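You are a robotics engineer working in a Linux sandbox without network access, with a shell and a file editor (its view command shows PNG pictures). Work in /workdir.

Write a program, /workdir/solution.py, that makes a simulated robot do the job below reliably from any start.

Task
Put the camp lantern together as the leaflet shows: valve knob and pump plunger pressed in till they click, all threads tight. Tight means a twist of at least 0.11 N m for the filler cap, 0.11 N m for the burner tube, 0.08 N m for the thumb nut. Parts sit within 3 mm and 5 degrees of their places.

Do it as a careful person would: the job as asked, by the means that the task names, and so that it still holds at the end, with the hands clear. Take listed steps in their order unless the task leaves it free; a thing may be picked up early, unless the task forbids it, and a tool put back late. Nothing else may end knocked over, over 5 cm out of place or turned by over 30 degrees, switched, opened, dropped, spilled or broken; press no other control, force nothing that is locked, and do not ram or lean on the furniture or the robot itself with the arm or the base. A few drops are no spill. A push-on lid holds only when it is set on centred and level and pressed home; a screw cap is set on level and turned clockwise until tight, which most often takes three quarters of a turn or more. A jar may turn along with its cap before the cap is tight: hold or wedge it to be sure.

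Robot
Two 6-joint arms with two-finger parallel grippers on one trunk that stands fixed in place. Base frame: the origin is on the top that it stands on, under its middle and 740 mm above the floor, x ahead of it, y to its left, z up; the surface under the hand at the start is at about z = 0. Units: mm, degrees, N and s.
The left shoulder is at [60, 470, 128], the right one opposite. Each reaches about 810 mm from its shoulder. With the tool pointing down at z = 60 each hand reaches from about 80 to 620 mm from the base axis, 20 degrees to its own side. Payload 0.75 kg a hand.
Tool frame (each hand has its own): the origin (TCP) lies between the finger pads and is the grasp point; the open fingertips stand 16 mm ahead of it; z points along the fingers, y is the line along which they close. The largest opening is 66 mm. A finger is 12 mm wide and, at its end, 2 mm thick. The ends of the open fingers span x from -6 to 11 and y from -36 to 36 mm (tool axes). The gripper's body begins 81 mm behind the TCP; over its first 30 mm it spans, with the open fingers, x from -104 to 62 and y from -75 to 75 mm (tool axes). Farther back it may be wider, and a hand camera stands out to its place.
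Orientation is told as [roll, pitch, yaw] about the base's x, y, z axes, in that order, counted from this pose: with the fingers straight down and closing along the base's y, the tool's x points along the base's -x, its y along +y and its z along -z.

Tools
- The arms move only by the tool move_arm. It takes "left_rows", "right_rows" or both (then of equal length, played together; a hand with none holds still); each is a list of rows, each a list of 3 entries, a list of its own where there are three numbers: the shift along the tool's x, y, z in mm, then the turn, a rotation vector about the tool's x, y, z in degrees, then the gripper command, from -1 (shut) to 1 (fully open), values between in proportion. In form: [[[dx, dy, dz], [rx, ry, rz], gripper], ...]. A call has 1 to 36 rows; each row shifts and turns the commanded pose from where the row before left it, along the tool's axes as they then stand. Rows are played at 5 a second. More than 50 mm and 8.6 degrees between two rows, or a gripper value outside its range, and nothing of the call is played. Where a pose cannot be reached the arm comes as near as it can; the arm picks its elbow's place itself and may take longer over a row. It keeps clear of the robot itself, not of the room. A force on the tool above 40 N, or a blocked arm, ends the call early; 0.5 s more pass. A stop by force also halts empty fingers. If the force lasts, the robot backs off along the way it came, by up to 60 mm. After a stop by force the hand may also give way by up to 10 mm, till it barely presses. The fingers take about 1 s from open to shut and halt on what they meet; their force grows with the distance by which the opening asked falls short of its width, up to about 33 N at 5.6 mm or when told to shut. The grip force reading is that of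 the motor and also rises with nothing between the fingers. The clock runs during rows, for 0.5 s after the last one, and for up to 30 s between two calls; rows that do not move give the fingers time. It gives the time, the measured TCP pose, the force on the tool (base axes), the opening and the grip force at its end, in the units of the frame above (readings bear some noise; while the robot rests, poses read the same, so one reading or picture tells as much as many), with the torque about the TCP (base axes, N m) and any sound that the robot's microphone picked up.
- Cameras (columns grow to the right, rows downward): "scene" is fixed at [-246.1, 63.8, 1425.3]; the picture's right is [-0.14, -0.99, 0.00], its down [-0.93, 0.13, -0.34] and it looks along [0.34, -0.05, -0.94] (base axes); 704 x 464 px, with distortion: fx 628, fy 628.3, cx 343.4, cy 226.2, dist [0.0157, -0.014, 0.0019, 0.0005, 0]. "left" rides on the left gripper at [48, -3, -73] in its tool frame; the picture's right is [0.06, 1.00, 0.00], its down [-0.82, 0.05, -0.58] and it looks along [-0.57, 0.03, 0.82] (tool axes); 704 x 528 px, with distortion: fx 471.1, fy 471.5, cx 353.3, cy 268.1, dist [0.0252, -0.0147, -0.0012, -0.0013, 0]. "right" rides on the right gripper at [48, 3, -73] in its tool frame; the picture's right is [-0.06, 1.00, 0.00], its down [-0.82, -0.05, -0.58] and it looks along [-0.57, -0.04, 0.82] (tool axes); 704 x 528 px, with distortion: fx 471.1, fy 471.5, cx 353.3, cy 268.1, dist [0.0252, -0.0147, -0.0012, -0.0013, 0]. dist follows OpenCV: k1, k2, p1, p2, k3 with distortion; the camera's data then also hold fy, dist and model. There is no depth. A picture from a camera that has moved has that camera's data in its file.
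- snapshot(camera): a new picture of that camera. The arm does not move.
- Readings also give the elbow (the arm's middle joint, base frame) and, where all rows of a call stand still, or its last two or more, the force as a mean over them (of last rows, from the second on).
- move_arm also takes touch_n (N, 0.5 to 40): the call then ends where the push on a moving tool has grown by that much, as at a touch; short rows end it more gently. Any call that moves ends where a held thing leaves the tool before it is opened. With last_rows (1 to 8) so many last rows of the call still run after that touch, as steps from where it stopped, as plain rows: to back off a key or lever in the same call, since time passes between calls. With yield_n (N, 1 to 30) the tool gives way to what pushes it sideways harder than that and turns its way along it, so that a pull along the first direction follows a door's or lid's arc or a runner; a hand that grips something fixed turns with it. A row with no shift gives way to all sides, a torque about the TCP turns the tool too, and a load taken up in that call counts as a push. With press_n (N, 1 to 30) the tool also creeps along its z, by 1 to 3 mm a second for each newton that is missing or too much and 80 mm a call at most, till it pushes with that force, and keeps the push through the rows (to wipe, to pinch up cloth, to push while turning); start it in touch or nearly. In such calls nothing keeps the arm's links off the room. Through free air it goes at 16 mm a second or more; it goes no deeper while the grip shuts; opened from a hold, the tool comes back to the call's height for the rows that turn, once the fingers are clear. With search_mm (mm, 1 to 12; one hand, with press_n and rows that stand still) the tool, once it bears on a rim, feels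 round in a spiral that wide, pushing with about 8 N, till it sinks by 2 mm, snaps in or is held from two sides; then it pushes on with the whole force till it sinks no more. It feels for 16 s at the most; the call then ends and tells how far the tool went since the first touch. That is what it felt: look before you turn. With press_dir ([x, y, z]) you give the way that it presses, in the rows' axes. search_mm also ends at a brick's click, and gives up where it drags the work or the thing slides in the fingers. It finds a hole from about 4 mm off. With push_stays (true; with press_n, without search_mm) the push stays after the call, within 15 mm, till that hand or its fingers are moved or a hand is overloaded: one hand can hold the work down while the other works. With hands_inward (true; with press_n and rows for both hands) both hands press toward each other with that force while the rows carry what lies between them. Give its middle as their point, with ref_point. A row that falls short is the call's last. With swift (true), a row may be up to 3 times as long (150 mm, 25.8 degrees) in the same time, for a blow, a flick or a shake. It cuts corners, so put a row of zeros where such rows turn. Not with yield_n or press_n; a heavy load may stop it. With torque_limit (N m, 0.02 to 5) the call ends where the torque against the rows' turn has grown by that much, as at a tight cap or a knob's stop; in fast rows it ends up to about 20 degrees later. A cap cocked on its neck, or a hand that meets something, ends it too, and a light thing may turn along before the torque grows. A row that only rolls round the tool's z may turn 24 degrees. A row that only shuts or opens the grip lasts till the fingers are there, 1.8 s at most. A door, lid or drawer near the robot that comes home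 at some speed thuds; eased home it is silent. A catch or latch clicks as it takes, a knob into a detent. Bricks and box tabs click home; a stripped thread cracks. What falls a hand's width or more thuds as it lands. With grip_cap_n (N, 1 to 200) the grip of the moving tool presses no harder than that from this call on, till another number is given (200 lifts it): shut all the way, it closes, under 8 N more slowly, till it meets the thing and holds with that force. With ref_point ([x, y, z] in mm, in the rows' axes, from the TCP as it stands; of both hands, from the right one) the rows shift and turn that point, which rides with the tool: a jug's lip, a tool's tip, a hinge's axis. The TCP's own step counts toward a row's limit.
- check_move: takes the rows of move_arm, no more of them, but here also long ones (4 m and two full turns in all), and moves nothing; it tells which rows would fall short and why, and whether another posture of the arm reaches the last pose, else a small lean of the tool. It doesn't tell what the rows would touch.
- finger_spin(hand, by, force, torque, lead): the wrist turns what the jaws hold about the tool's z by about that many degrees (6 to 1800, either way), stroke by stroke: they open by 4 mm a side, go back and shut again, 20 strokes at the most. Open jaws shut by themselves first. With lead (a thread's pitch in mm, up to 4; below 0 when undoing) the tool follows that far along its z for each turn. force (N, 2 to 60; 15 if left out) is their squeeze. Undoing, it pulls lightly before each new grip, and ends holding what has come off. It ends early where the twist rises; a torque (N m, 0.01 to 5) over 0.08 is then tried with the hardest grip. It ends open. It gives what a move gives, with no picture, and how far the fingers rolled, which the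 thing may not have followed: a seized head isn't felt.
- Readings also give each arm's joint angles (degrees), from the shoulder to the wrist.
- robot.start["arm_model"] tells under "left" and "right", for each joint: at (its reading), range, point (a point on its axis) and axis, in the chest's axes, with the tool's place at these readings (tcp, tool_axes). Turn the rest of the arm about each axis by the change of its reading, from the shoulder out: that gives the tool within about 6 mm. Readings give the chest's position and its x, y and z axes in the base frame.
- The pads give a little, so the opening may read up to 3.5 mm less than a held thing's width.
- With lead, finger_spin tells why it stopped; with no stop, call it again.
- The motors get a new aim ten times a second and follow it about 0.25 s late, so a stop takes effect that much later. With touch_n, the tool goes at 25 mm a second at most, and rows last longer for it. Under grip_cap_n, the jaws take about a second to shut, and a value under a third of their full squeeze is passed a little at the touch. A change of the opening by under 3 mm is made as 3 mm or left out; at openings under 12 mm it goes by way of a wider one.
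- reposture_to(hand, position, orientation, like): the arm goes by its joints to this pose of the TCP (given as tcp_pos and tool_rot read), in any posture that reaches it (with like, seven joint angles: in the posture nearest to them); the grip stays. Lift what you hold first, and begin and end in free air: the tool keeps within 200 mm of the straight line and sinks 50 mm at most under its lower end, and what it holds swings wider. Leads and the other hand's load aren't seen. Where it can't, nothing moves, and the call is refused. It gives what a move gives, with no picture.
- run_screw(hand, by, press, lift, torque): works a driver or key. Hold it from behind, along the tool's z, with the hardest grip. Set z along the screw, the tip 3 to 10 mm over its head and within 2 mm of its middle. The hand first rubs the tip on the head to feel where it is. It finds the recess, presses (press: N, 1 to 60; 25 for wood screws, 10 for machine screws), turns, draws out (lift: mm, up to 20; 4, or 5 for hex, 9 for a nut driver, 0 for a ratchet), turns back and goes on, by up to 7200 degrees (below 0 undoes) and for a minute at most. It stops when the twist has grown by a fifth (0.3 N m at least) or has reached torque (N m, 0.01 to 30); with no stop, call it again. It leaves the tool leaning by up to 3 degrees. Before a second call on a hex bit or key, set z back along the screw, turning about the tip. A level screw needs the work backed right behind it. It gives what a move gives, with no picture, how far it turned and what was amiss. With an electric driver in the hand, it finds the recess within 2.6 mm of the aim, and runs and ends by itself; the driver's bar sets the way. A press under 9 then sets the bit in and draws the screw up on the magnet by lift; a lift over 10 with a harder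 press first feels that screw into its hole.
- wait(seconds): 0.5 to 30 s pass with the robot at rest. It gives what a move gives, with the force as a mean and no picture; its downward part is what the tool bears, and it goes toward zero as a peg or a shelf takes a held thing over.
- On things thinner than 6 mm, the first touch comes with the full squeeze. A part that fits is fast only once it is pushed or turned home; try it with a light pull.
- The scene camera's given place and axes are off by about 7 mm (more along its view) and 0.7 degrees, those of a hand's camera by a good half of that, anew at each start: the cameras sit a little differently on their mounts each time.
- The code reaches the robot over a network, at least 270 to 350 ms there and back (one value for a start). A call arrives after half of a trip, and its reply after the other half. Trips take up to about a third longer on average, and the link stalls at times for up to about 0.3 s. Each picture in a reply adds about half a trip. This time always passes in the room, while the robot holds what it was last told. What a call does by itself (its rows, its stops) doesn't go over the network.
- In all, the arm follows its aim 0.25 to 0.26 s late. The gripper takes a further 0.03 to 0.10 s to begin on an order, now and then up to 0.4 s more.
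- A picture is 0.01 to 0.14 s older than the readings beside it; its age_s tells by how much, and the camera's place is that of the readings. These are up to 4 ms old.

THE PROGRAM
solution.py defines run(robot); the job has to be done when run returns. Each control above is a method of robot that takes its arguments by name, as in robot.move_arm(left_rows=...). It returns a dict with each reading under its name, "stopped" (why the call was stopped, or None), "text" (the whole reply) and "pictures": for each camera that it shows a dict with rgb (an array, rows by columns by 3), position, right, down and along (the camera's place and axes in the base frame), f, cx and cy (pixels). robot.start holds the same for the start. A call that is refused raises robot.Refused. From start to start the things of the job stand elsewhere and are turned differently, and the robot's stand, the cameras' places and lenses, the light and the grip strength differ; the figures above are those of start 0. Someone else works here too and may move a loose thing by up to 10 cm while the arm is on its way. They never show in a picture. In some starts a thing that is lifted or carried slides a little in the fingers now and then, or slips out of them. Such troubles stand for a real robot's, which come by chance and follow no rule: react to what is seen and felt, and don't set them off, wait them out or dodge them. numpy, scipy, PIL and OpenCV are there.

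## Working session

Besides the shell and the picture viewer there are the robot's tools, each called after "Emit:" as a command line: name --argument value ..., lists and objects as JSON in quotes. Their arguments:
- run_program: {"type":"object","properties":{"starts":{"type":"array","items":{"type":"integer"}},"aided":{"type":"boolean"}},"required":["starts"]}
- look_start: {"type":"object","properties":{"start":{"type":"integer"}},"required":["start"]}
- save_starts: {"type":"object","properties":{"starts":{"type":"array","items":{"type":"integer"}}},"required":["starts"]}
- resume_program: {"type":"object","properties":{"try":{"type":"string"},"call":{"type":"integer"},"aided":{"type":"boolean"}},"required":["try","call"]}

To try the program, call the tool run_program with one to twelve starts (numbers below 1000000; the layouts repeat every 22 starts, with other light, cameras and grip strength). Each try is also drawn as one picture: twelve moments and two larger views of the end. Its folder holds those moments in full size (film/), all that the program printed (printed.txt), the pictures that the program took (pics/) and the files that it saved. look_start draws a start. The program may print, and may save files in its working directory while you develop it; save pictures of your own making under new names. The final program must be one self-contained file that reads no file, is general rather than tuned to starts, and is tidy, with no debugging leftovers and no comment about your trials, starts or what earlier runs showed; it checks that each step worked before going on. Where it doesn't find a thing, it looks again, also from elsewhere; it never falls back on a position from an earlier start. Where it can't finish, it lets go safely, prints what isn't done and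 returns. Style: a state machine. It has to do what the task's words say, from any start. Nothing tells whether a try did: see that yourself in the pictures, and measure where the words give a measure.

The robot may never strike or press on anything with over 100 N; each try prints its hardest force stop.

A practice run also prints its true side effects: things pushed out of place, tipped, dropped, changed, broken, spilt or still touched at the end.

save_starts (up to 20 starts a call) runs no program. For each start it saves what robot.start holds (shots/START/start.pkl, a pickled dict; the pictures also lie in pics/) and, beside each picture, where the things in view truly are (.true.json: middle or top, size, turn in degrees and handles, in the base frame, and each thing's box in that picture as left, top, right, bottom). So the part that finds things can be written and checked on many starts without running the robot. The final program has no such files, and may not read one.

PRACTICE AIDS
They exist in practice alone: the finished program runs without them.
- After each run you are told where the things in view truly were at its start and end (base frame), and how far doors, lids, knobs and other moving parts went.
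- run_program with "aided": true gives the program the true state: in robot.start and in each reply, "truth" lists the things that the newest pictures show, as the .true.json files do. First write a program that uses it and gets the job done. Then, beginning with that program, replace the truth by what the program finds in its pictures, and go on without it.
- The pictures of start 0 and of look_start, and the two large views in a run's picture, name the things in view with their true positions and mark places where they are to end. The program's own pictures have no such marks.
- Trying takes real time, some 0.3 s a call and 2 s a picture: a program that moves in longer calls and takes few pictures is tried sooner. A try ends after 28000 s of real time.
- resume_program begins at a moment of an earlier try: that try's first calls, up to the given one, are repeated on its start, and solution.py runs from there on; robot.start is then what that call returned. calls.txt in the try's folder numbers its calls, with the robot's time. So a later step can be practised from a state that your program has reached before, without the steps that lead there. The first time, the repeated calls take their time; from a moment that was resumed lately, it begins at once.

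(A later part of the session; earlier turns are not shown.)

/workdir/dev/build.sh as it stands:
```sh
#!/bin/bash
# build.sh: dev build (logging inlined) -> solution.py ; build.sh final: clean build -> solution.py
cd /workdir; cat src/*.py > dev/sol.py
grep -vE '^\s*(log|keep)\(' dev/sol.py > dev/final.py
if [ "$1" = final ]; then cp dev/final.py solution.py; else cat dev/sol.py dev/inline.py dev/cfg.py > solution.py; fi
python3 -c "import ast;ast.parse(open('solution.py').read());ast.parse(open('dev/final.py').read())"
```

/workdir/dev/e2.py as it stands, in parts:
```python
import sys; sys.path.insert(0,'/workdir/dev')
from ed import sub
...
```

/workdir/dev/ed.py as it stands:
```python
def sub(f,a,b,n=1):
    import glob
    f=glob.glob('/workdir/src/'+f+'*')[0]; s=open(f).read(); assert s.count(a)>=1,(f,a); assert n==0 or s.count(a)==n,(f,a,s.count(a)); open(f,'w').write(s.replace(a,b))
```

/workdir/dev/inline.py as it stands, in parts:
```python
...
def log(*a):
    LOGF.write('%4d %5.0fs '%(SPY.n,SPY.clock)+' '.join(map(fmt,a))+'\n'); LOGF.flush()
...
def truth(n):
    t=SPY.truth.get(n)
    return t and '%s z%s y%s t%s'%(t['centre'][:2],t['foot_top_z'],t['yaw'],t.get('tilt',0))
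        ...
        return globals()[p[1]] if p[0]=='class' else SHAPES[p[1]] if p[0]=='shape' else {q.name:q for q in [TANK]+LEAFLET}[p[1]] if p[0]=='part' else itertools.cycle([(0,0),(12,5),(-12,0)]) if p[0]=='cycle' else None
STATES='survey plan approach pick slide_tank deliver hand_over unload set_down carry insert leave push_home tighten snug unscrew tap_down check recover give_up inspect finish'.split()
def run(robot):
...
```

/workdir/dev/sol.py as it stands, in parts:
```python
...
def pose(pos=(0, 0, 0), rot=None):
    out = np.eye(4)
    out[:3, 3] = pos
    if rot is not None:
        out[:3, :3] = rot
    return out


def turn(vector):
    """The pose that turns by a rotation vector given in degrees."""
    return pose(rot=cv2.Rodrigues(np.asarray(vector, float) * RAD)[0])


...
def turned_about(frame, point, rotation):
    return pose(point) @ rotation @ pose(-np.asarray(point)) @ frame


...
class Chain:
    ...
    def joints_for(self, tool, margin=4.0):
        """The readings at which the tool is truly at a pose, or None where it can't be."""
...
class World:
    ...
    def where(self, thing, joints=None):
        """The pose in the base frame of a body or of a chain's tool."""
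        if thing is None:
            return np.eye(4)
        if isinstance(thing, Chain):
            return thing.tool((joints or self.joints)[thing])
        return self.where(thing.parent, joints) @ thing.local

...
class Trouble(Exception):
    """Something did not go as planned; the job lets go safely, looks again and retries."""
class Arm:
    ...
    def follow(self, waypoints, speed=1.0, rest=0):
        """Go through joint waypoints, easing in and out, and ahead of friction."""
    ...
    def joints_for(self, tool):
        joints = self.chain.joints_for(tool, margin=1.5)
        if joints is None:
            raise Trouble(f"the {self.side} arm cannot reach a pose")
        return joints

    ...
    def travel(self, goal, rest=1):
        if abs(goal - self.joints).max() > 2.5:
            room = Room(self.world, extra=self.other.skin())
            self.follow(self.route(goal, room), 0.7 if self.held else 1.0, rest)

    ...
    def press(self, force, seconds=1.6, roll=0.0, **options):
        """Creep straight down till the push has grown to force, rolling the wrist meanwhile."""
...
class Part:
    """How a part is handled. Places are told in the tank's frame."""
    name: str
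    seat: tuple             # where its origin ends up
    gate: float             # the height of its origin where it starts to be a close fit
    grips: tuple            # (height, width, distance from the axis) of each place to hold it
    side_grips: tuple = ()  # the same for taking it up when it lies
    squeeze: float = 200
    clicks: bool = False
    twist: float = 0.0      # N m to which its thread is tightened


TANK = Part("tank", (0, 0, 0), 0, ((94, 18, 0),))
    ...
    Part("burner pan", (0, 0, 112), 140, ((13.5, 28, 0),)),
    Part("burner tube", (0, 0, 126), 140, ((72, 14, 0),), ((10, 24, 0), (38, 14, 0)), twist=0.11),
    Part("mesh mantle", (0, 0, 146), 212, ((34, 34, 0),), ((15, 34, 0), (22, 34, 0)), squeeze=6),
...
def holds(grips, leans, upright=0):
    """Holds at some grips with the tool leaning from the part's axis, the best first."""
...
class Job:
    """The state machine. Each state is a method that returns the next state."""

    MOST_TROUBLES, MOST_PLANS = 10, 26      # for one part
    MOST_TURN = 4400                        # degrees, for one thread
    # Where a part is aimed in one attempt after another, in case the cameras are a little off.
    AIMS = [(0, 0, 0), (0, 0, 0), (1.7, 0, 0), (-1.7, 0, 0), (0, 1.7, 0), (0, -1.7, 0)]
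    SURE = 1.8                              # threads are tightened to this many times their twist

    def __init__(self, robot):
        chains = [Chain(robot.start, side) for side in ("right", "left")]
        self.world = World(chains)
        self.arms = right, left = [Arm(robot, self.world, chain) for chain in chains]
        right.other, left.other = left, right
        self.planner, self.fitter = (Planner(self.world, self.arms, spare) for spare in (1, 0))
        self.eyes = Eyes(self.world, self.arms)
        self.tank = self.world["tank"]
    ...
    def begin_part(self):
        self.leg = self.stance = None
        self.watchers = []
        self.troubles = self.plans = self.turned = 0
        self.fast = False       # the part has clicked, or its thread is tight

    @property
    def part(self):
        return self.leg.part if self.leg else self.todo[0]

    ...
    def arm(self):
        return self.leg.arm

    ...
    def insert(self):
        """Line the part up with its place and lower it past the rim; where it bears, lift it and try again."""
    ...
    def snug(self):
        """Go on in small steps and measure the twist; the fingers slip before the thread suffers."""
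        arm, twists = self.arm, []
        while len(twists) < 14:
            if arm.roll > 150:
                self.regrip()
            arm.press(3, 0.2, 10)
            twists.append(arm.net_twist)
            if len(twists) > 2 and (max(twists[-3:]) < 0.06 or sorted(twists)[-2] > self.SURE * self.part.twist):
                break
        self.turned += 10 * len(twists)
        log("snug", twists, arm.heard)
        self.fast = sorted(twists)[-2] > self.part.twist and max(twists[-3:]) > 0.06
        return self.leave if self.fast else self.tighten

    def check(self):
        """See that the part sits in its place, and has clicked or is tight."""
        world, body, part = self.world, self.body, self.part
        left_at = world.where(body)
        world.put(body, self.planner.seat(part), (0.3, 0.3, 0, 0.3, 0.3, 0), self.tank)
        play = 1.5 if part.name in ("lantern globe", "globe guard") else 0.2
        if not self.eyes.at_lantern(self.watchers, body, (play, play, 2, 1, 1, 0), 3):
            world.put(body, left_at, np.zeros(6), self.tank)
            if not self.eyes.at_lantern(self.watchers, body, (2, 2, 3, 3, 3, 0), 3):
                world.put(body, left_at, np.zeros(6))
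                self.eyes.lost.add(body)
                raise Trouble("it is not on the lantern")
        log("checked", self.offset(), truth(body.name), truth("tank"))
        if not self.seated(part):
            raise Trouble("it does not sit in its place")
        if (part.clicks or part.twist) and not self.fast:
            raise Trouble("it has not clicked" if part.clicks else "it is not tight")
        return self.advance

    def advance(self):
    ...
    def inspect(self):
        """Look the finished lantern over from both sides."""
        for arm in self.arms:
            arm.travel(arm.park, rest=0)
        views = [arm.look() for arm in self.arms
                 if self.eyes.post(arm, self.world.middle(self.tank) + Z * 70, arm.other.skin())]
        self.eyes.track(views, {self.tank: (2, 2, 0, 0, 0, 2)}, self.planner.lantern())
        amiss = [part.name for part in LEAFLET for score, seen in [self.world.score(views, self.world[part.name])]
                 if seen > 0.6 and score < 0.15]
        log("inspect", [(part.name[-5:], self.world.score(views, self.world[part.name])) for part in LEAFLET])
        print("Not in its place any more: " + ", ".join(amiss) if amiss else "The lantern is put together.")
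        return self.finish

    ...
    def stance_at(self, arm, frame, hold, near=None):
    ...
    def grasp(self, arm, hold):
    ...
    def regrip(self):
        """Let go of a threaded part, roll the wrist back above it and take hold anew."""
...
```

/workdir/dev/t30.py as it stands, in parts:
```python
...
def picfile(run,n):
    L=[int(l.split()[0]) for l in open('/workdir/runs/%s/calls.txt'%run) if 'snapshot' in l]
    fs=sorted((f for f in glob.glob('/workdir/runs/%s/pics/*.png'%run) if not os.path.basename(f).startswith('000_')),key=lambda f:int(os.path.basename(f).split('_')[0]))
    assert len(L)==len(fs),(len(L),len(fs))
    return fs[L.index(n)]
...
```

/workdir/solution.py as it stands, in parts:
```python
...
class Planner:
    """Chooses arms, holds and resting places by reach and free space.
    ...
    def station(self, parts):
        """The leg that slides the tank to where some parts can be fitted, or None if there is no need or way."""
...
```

Emit:
resume_program --try "026_start53" --call 564 --aided true

```text
start 53: the program ran to its end; ended at 1138 s after 114 calls; force stops 0; side effects: none; picture: runs/028_start53/film.png
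truly, at the start (base frame, mm): lantern tank middle [394.0, -73.0, 70.0], turned -165.0 degrees; steel collar middle [438.0, 223.0, 27.0], turned -69.0 degrees; burner pan middle [285.0, -435.0, 13.0], turned -90.0 degrees; mesh mantle middle [323.0, 84.0, 29.0], turned -152.0 degrees; lantern globe middle [443.0, -279.0, 56.0], turned 142.0 degrees; globe guard middle [442.0, -472.0, 53.0], turned -99.0 degrees; lantern hood middle [268.0, -268.0, 19.0], turned 163.0 degrees; filler cap middle [346.0, 191.0, 16.0], turned 31.0 degrees; valve knob middle [216.0, 157.0, 10.0], turned 105.0 degrees; pump plunger middle [373.0, 257.0, 13.0], turned 123.0 degrees; burner tube middle [410.0, 80.0, 71.0], turned -90.0 degrees; thumb nut middle [275.0, 80.0, 19.0], turned -90.0 degrees; green parts board middle [345.0, 150.0, 12.0], turned -90.0 degrees; blue parts board middle [360.0, -360.0, 3.0], turned -90.0 degrees; lantern leaflet middle [625.0, 215.0, 133.0], turned -90.0 degrees; teal t-shirt middle [619.0, -312.0, 30.0], its own corners (two of the hem, then the upper outer ends) [[627.0, -351.0, 4.0], [572.0, -338.0, 1.0], [615.0, -250.0, 1.0], [685.0, -375.0, 1.0]], the middle of its top edge [661.0, -315.0, 3.0], 20% lying open
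truly, at the end (base frame, mm): lantern tank middle [325.0, -112.0, 70.0], turned 180.0 degrees; steel collar middle [325.0, -112.0, 91.0], turned -146.0 degrees; burner pan middle [325.0, -112.0, 119.0], turned -68.0 degrees; mesh mantle middle [323.0, 84.0, 29.0], turned -152.0 degrees; lantern globe middle [443.0, -279.0, 56.0], turned 143.0 degrees; globe guard middle [442.0, -472.0, 53.0], turned -99.0 degrees; lantern hood middle [268.0, -268.0, 19.0], turned 163.0 degrees; filler cap middle [378.0, -112.0, 80.0], turned -75.0 degrees; valve knob middle [325.0, -58.0, 80.0], turned 21.0 degrees; pump plunger middle [272.0, -112.0, 53.0], turned 47.0 degrees; burner tube middle [325.0, -112.0, 191.0], turned -166.0 degrees; thumb nut middle [275.0, 80.0, 19.0], turned -90.0 degrees; blue parts board middle [360.0, -360.0, 3.0], turned -90.0 degrees; green parts board middle [345.0, 150.0, 12.0], turned -90.0 degrees; teal t-shirt middle [619.0, -312.0, 30.0], its own corners (two of the hem, then the upper outer ends) [[627.0, -351.0, 4.0], [572.0, -338.0, 1.0], [615.0, -250.0, 1.0], [685.0, -375.0, 1.0]], the middle of its top edge [661.0, -315.0, 3.0], 20% lying open; yellow plug lead middle [354.0, -567.0, 2.0]
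calls 678 real 156 cpu 6 MB 139 left ['burner tube']
```

```bash
cd /workdir && grep -vE "track|route" runs/028_start53/log.txt | sed -E 's/^ *//; s/ +/ /g' | cut -c1-170
```

```text
564 975s == tighten burner tube 0s
570 985s regrip [0.1 -0.1 0.0 0.3] [323.0, -112.0] z[126.0, 256.0] y-107.0 t0 [323.0, -112.0] z[0.0, 140.0] y-167.0 t0
579 1000s gripped 12.80 [0.4 -0.7 0.2 0.2 0.1 -0.0]
580 1002s stroke 1094.21 True -0.14 0.02 ()
581 1002s start [323.0, -112.0] z[126.0, 256.0] y-140.0 t0 [323.0, -112.0] z[0.0, 140.0] y-167.0 t0 roll -110.16
593 1015s press (0.21 0.15 0.14 0.16 0.22 0.16 0.12 0.22 0.16 0.09 0.12 0.19) mean 0.158
594 1015s after press [323.0, -112.0] z[126.0, 256.0] y-142.0 t0 [323.0, -112.0] z[0.0, 140.0] y-167.0 t0 roll -39.73
607 1029s plain (0.07 0.21 0.13 0.12 0.20 0.15 0.17 0.12 0.16 0.20 0.11 0.12) mean 0.148
608 1029s after plain [322.0, -113.0] z[126.0, 256.0] y-152.0 t0 [322.0, -113.0] z[0.0, 140.0] y-176.0 t0 roll 32.27
614 1036s rest (0.11 0.09 0.12 0.05 0.07 0.06) mean 0.073
618 1043s limit 0.11 True 10.12 -0.15
622 1052s limit 0.13 False 38.42 0.15
626 1059s limit 0.15 False 39.53 0.16
630 1067s limit 0.17 False 39.45 0.15
634 1076s limit 0.19 False 39.50 0.14
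635 1076s after limits [322.0, -113.0] z[126.0, 256.0] y-154.0 t0 [322.0, -113.0] z[0.0, 140.0] y-176.0 t0 roll -20.50
649 1092s free (0.02 0.05 0.03 0.03 0.04 -0.02 0.03 0.02 -0.01 0.03 0.01 0.01) mean 0.016
651 1097s ((45 4.89) (45 5.34) (45 4.89) (45 5.33) (60 5.80) (60 6.33) (60 5.80) (60 6.33))
660 1113s gripped 22.90 [0.9 -1.0 -1.4 0.1 0.1 0.1]
661 1113s side gripped [322.0, -113.0] z[126.0, 256.0] y-153.0 t0 [322.0, -113.0] z[0.0, 140.0] y-175.0 t0 roll 65.00
663 1116s swing 5 [322.0, -113.0] z[126.0, 256.0] y-153.0 t0 [322.0, -113.0] z[0.0, 140.0] y-175.0 t0 roll 67.30
663 1116s () [1.3 -1.8 -1.1 -3.5 0.1 3.7]
665 1119s swing 10 [322.0, -113.0] z[126.0, 256.0] y-154.0 t0 [322.0, -113.0] z[0.0, 140.0] y-175.0 t0 roll 69.12
665 1119s () [1.1 -2.3 -1.5 -7.2 -0.2 6.7]
667 1121s swing 15 [322.0, -112.0] z[126.0, 256.0] y-158.0 t0 [322.0, -112.0] z[0.0, 140.0] y-176.0 t0 roll 71.60
667 1121s () [2.3 -1.5 -0.6 -10.5 0.2 10.4]
669 1124s swing 20 [322.0, -112.0] z[126.0, 256.0] y-161.0 t0 [322.0, -112.0] z[0.0, 140.0] y-177.0 t0 roll 74.06
669 1124s () [2.6 -1.3 -0.2 -13.9 0.3 13.9]
671 1127s swing 25 [323.0, -111.0] z[126.0, 256.0] y-164.0 t0 [323.0, -111.0] z[0.0, 140.0] y-178.0 t0 roll 76.47
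671 1127s () [2.7 -0.3 0.0 -17.6 0.4 17.5]
673 1129s swing 30 [325.0, -112.0] z[126.0, 256.0] y-166.0 t0 [325.0, -112.0] z[0.0, 140.0] y-180.0 t0 roll 80.27
673 1129s () [1.9 -0.2 -0.7 -22.1 0.2 22.2]
678 1137s end [325.0, -112.0] z[126.0, 256.0] y-166.0 t0 [325.0, -112.0] z[0.0, 140.0] y180.0 t0 roll 82.06
```

```bash
cd /workdir && grep -l "snug (0.05 0.17" runs/026_start*/log.txt; show(){ sed -E 's/^ *//; s/ +/ /g' runs/026_start$1/log.txt | awk -v a=$2 -v b=$3 '$1>=a && $1<=b' | grep -E "regrip|stroke|snug \(|checked|gripped|inserted" | cut -c1-150; echo; }; show 64 440 552; for s in 46 53 54 56 57 61 64 65; do grep "snug (" runs/026_start$s/log.txt | tail -1 | cut -c12-; done; show 64 855 1013
```

```text
runs/026_start64/log.txt
441 775s regrip [-0.4 0.6 3.4 0.0] [306.0, -81.0] z[129.0, 259.0] y93.0 t0 [306.0, -81.0] z[0.0, 140.0] y-90.0 t0
451 791s gripped 12.90 [0.1 -1.0 -1.5 0.2 0.3 -0.3]
452 797s stroke 469.28 False 0.05 0.04 ()
458 805s regrip [-0.3 -0.3 2.3 0.1] [306.0, -81.0] z[128.0, 258.0] y157.0 t0 [306.0, -81.0] z[0.0, 140.0] y-90.0 t0
463 815s gripped 12.90 [-0.4 -1.1 1.8 -0.0 -0.5 -0.3]
464 822s stroke 768.39 False 0.07 0.05 ()
470 830s regrip [-0.4 -0.6 1.2 0.3] [306.0, -81.0] z[127.0, 257.0] y-143.0 t0 [306.0, -81.0] z[0.0, 140.0] y-90.0 t0
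475 840s gripped 12.90 [-0.6 -1.0 -1.0 -0.1 -0.1 0.2]
476 849s stroke 1066.86 False 0.01 0.04 ()
482 857s regrip [0.1 0.2 -0.2 0.1] [306.0, -81.0] z[126.0, 256.0] y-83.0 t0 [306.0, -81.0] z[0.0, 140.0] y-90.0 t0
489 869s gripped 12.60 [-0.2 -0.8 1.4 -0.3 -0.1 -0.2]
490 874s stroke 1197.66 True -0.01 0.02 ()
496 880s snug (0.04 0.02 0.06 0.02 0.03 0.04) ()
497 882s stroke 1366.84 False 0.07 0.02 ()
503 891s regrip [0.1 0.2 0.0 0.2] [307.0, -77.0] z[126.0, 256.0] y-113.0 t0 [307.0, -77.0] z[0.0, 140.0] y-97.0 t0
509 902s gripped 12.90 [0.1 -0.8 -1.2 0.1 -0.3 -0.2]
510 904s stroke 1407.28 True -0.13 0.02 ()
520 915s snug (0.05 0.17 0.13 0.12 0.14 -0.00 0.07 0.05 0.05 0.06) ()
521 918s stroke 1674.37 False 0.02 0.02 ()
527 927s regrip [0.1 -0.0 0.0 0.3] [303.0, -74.0] z[126.0, 256.0] y-117.0 t0 [303.0, -74.0] z[0.0, 140.0] y-100.0 t0
533 938s gripped 12.90 [-1.0 -0.5 0.1 -0.1 -0.3 0.2]
534 940s stroke 1720.34 True -0.15 0.02 ()
545 952s snug (0.16 0.18 0.15 0.14 0.16 0.13 0.21 0.12 0.17 0.12 0.20) ()
551 960s checked [0.3 -0.0 -0.1 0.4] [304.0, -75.0] z[126.0, 256.0] y-120.0 t0 [304.0, -75.0] z[0.0, 140.0] y-101.0 t0

 snug (0.32 0.06 0.21) ()
 snug (0.41 0.11 0.20) ()
 snug (0.34 0.14 0.19) ()
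 snug (0.37 0.03 0.24) ()
 snug (0.31 0.07 0.23) ()
 snug (0.13 0.30 0.22) ()
 snug (0.35 0.12 0.24) ()
 snug (0.40 0.27 0.11) ()
867 1526s inserted [0.2 0.2 6.6 1.9] [305.0, -76.0] z[247.0, 272.0] y-52.0 t0 [305.0, -76.0] z[0.0, 140.0] y-100.0 t0
868 1528s stroke 93.25 False 0.10 0.02 ()
875 1538s regrip [0.3 -0.2 6.8 0.9] [305.0, -76.0] z[247.0, 272.0] y-155.0 t0 [305.0, -76.0] z[0.0, 140.0] y-100.0 t0
886 1556s gripped 23.10 [-0.0 -1.2 -2.0 0.1 0.1 -0.1]
889 1559s snug (0.06 0.05 0.01 0.02) ()
890 1564s stroke 402.78 False 0.12 0.02 ()
896 1573s regrip [-0.4 0.0 6.6 0.8] [305.0, -76.0] z[246.0, 271.0] y-93.0 t0 [305.0, -76.0] z[0.0, 140.0] y-100.0 t0
902 1584s gripped 22.80 [-0.5 -0.5 0.2 -0.3 -0.3 0.0]
905 1587s snug (0.05 0.05 0.04) ()
906 1592s stroke 702.54 False 0.09 0.02 ()
912 1601s regrip [0.2 -0.2 5.2 0.4] [305.0, -76.0] z[245.0, 270.0] y-34.0 t0 [305.0, -76.0] z[0.0, 140.0] y-100.0 t0
920 1615s gripped 22.80 [0.7 -0.4 -2.8 -0.0 -0.0 0.0]
927 1623s snug (0.11 0.06 0.05 0.07 0.00 0.01 0.05) ()
928 1627s stroke 1002.71 False 0.08 0.02 ()
934 1635s regrip [0.4 0.2 4.6 0.5] [305.0, -75.0] z[245.0, 270.0] y36.0 t0 [305.0, -75.0] z[0.0, 140.0] y-101.0 t0
939 1646s gripped 22.50 [-1.1 0.1 -0.1 -0.4 -0.4 0.3]
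947 1654s snug (0.02 0.11 0.06 0.06 0.07 0.03 0.02 -0.00) ()
948 1658s stroke 1302.16 False 0.06 0.02 ()
954 1667s regrip [-0.2 -0.5 4.0 0.1] [304.0, -76.0] z[244.0, 269.0] y96.0 t0 [304.0, -76.0] z[0.0, 140.0] y-100.0 t0
962 1681s gripped 22.50 [-0.8 -0.7 -2.1 -0.4 -0.2 -0.2]
963 1687s stroke 1600.87 False 0.08 0.03 ()
969 1695s regrip [0.3 0.3 3.1 0.4] [304.0, -76.0] z[243.0, 268.0] y159.0 t0 [304.0, -76.0] z[0.0, 140.0] y-100.0 t0
974 1705s gripped 22.50 [-0.6 -0.2 0.4 -0.4 -0.7 0.2]
975 1710s stroke 1899.26 False 0.09 0.03 ()
982 1720s regrip [0.0 -0.2 2.4 0.2] [305.0, -76.0] z[242.0, 267.0] y-149.0 t0 [305.0, -76.0] z[0.0, 140.0] y-101.0 t0
991 1735s gripped 22.50 [0.7 -0.0 -0.9 0.2 -0.1 -0.0]
997 1742s snug (0.07 0.00 0.06 0.07 0.05 0.03 -0.02) ()
998 1746s stroke 2186.71 True -0.16 0.04 ()
1001 1750s snug (0.35 0.12 0.24) ()
1007 1756s checked [-0.4 -0.1 1.7 0.8] [309.0, -81.0] z[241.0, 266.0] y-64.0 t0 [309.0, -81.0] z[0.0, 140.0] y-107.0 t0
```

```bash
cd /workdir && cat > dev/e3.py <<'EOF'
import sys; sys.path.insert(0,'/workdir/dev')
from ed import sub
sub('80','''    twist: float = 0.0      # N m to which its thread is tightened
''','''    twist: float = 0.0      # N m to which its thread is tightened
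    foot: tuple = ()        # a wider grip for the last of that twist
''')
sub('80','''((10, 24, 0), (38, 14, 0)), twist=0.11),''','''((10, 24, 0), (38, 14, 0)), twist=0.11,
         foot=(10, 24, 0)),''')
sub('90','''    SURE = 1.8                              # threads are tightened to this many times their twist
''','''    SURE = 0.08                             # N m by which a single reading has to pass a thread's twist
''')
sub('90','''        self.fast = False       # the part has clicked, or its thread is tight
''','''        self.fast = False       # the part has clicked, or its thread is tight
        self.pulled = False     # it has had its last turn by its foot
''')
sub('90','''        arm, twists = self.arm, []
        while len(twists) < 14:
            if arm.roll > 150:
                self.regrip()
            arm.press(3, 0.2, 10)
            twists.append(arm.net_twist)
            if len(twists) > 2 and (max(twists[-3:]) < 0.06 or sorted(twists)[-2] > self.SURE * self.part.twist):
                break
        self.turned += 10 * len(twists)
        log("snug", twists, arm.heard)
        self.fast = sorted(twists)[-2] > self.part.twist and max(twists[-3:]) > 0.06
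        return self.leave if self.fast else self.tighten
''','''        arm, wanted, twists, self.fast = self.arm, self.part.twist, [], False
        while not self.fast and len(twists) < 14 and (len(twists) < 3 or max(twists[-3:]) > 0.06):
            if arm.roll > 150:
                self.regrip()
            arm.press(3, 0.2, 10)
            twists.append(arm.net_twist)
            self.turned += 10
            self.fast = len(twists) > 2 and (sorted(twists)[-2] > wanted + self.SURE
                                             or sum(twists[-10:]) / 10 > max(wanted, 0.11))
        log("snug", twists, self.fast, arm.heard)
        return self.leave if self.fast else self.tighten

    def pull_tight(self):
        """The fingers slip early on a thin shaft, so they take its foot from the side and swing it further."""
        arm, body, self.pulled = self.arm, self.body, True
        self.leg = replace(self.leg, hold=holds([self.part.foot], (-45,))[0])
        arm.travel(arm.joints_for(self.stance_at(arm, self.world.where(body), self.leg.hold).backed))
        self.grasp(arm, self.leg.hold)
        tool, foot = pose(-Z * 2) @ arm.tool, self.world.where(body)[:3, 3]
        swung = (arm.chain.joints_for(turned_about(tool, foot, turn(Z * -angle))) for angle in range(0, 29, 4))
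        arm.follow(list(itertools.takewhile(lambda joints: joints is not None, swung)), 0.25, rest=1)
        return self.leave
''')
sub('90','''            raise Trouble("it has not clicked" if part.clicks else "it is not tight")
        return self.advance
''','''            raise Trouble("it has not clicked" if part.clicks else "it is not tight")
        return self.pull_tight if part.foot and not self.pulled else self.advance
''')
sub('90','''        log("inspect", ''','''        log("end", truth("burner tube"), truth("tank"))
        log("inspect", ''')
s=open('/workdir/dev/inline.py').read().replace('snug unscrew tap_down','snug pull_tight'); open('/workdir/dev/inline.py','w').write(s)
EOF
python dev/e3.py; show(){ sed -E 's/^ *//; s/ +/ /g' runs/026_start$1/log.txt | awk -v a=$2 -v b=$3 '$1>=a && $1<=b' | grep -vE "sink|post|== rec" | cut -c1-130; echo; }; show 56 423 436; show 65 738 752; show 54 46 58
```

```text
425 777s track burner pan 1 (0.48) (0.77)
425 777s track burner pan 4 (0.49) (0.77)
425 777s == pick burner pan 915s
427 780s track burner pan 1 (0.05) (0.57)
427 780s track burner pan 4 (0.07) (0.58)
427 780s !! TROUBLE it is gone from under the hand
430 787s == plan burner pan 920s
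430 787s search burner pan 0 False [307.0, -415.0] z[6.0, 20.0] y-90.0 t0
431 789s search burner pan 0 False [307.0, -415.0] z[6.0, 20.0] y-90.0 t0

740 1196s track burner pan 1 (0.61) (0.77)
740 1196s == pick burner pan 1320s
742 1199s track burner pan 1 (0.04) (0.64)
742 1199s track burner pan 4 (0.07) (0.65)
742 1199s !! TROUBLE it is gone from under the hand
745 1206s == plan burner pan 1326s
751 1217s try burner pan 0.72 0.82 [308.1 -340.2 13.5] 0.16
751 1217s search burner pan 3 True [315.0, -345.0] z[6.0, 20.0] y-88.0 t0
751 1217s leg burner pan right 1.17 [-0.0 0.0 20.5 0.0 180.0 0.0] rest False
751 1217s == approach burner pan 1336s

46 106s track pump plunger 1 (0.67) (0.62)
46 106s == hand_over pump plunger 331s
48 112s track pump plunger 1 (0.70) (0.62)
50 116s track pump plunger 1 (0.26) (1.00)
50 116s track pump plunger 4 (0.34) (1.00)
50 116s !! TROUBLE the other hand does not see it
52 120s pivot (4 7 24 35 38 67 47 14 17 11 -4) 0
52 120s track pump plunger 1 (0.67) (0.62)
52 120s == plan pump plunger 348s
52 120s == deliver pump plunger 348s
54 124s track pump plunger 1 (0.70) (0.62)
54 124s == hand_over pump plunger 352s
55 124s track pump plunger 1 (0.70) (0.62)
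57 130s track pump plunger 1 (0.42) (1.00)
57 130s track pump plunger 4 (0.40) (1.00)
```

```bash
cd /workdir && echo "" > dev/cfg.py && dev/build.sh
python -c "import ast;ast.parse(open('solution.py').read())"
```

```text
(no output)
```

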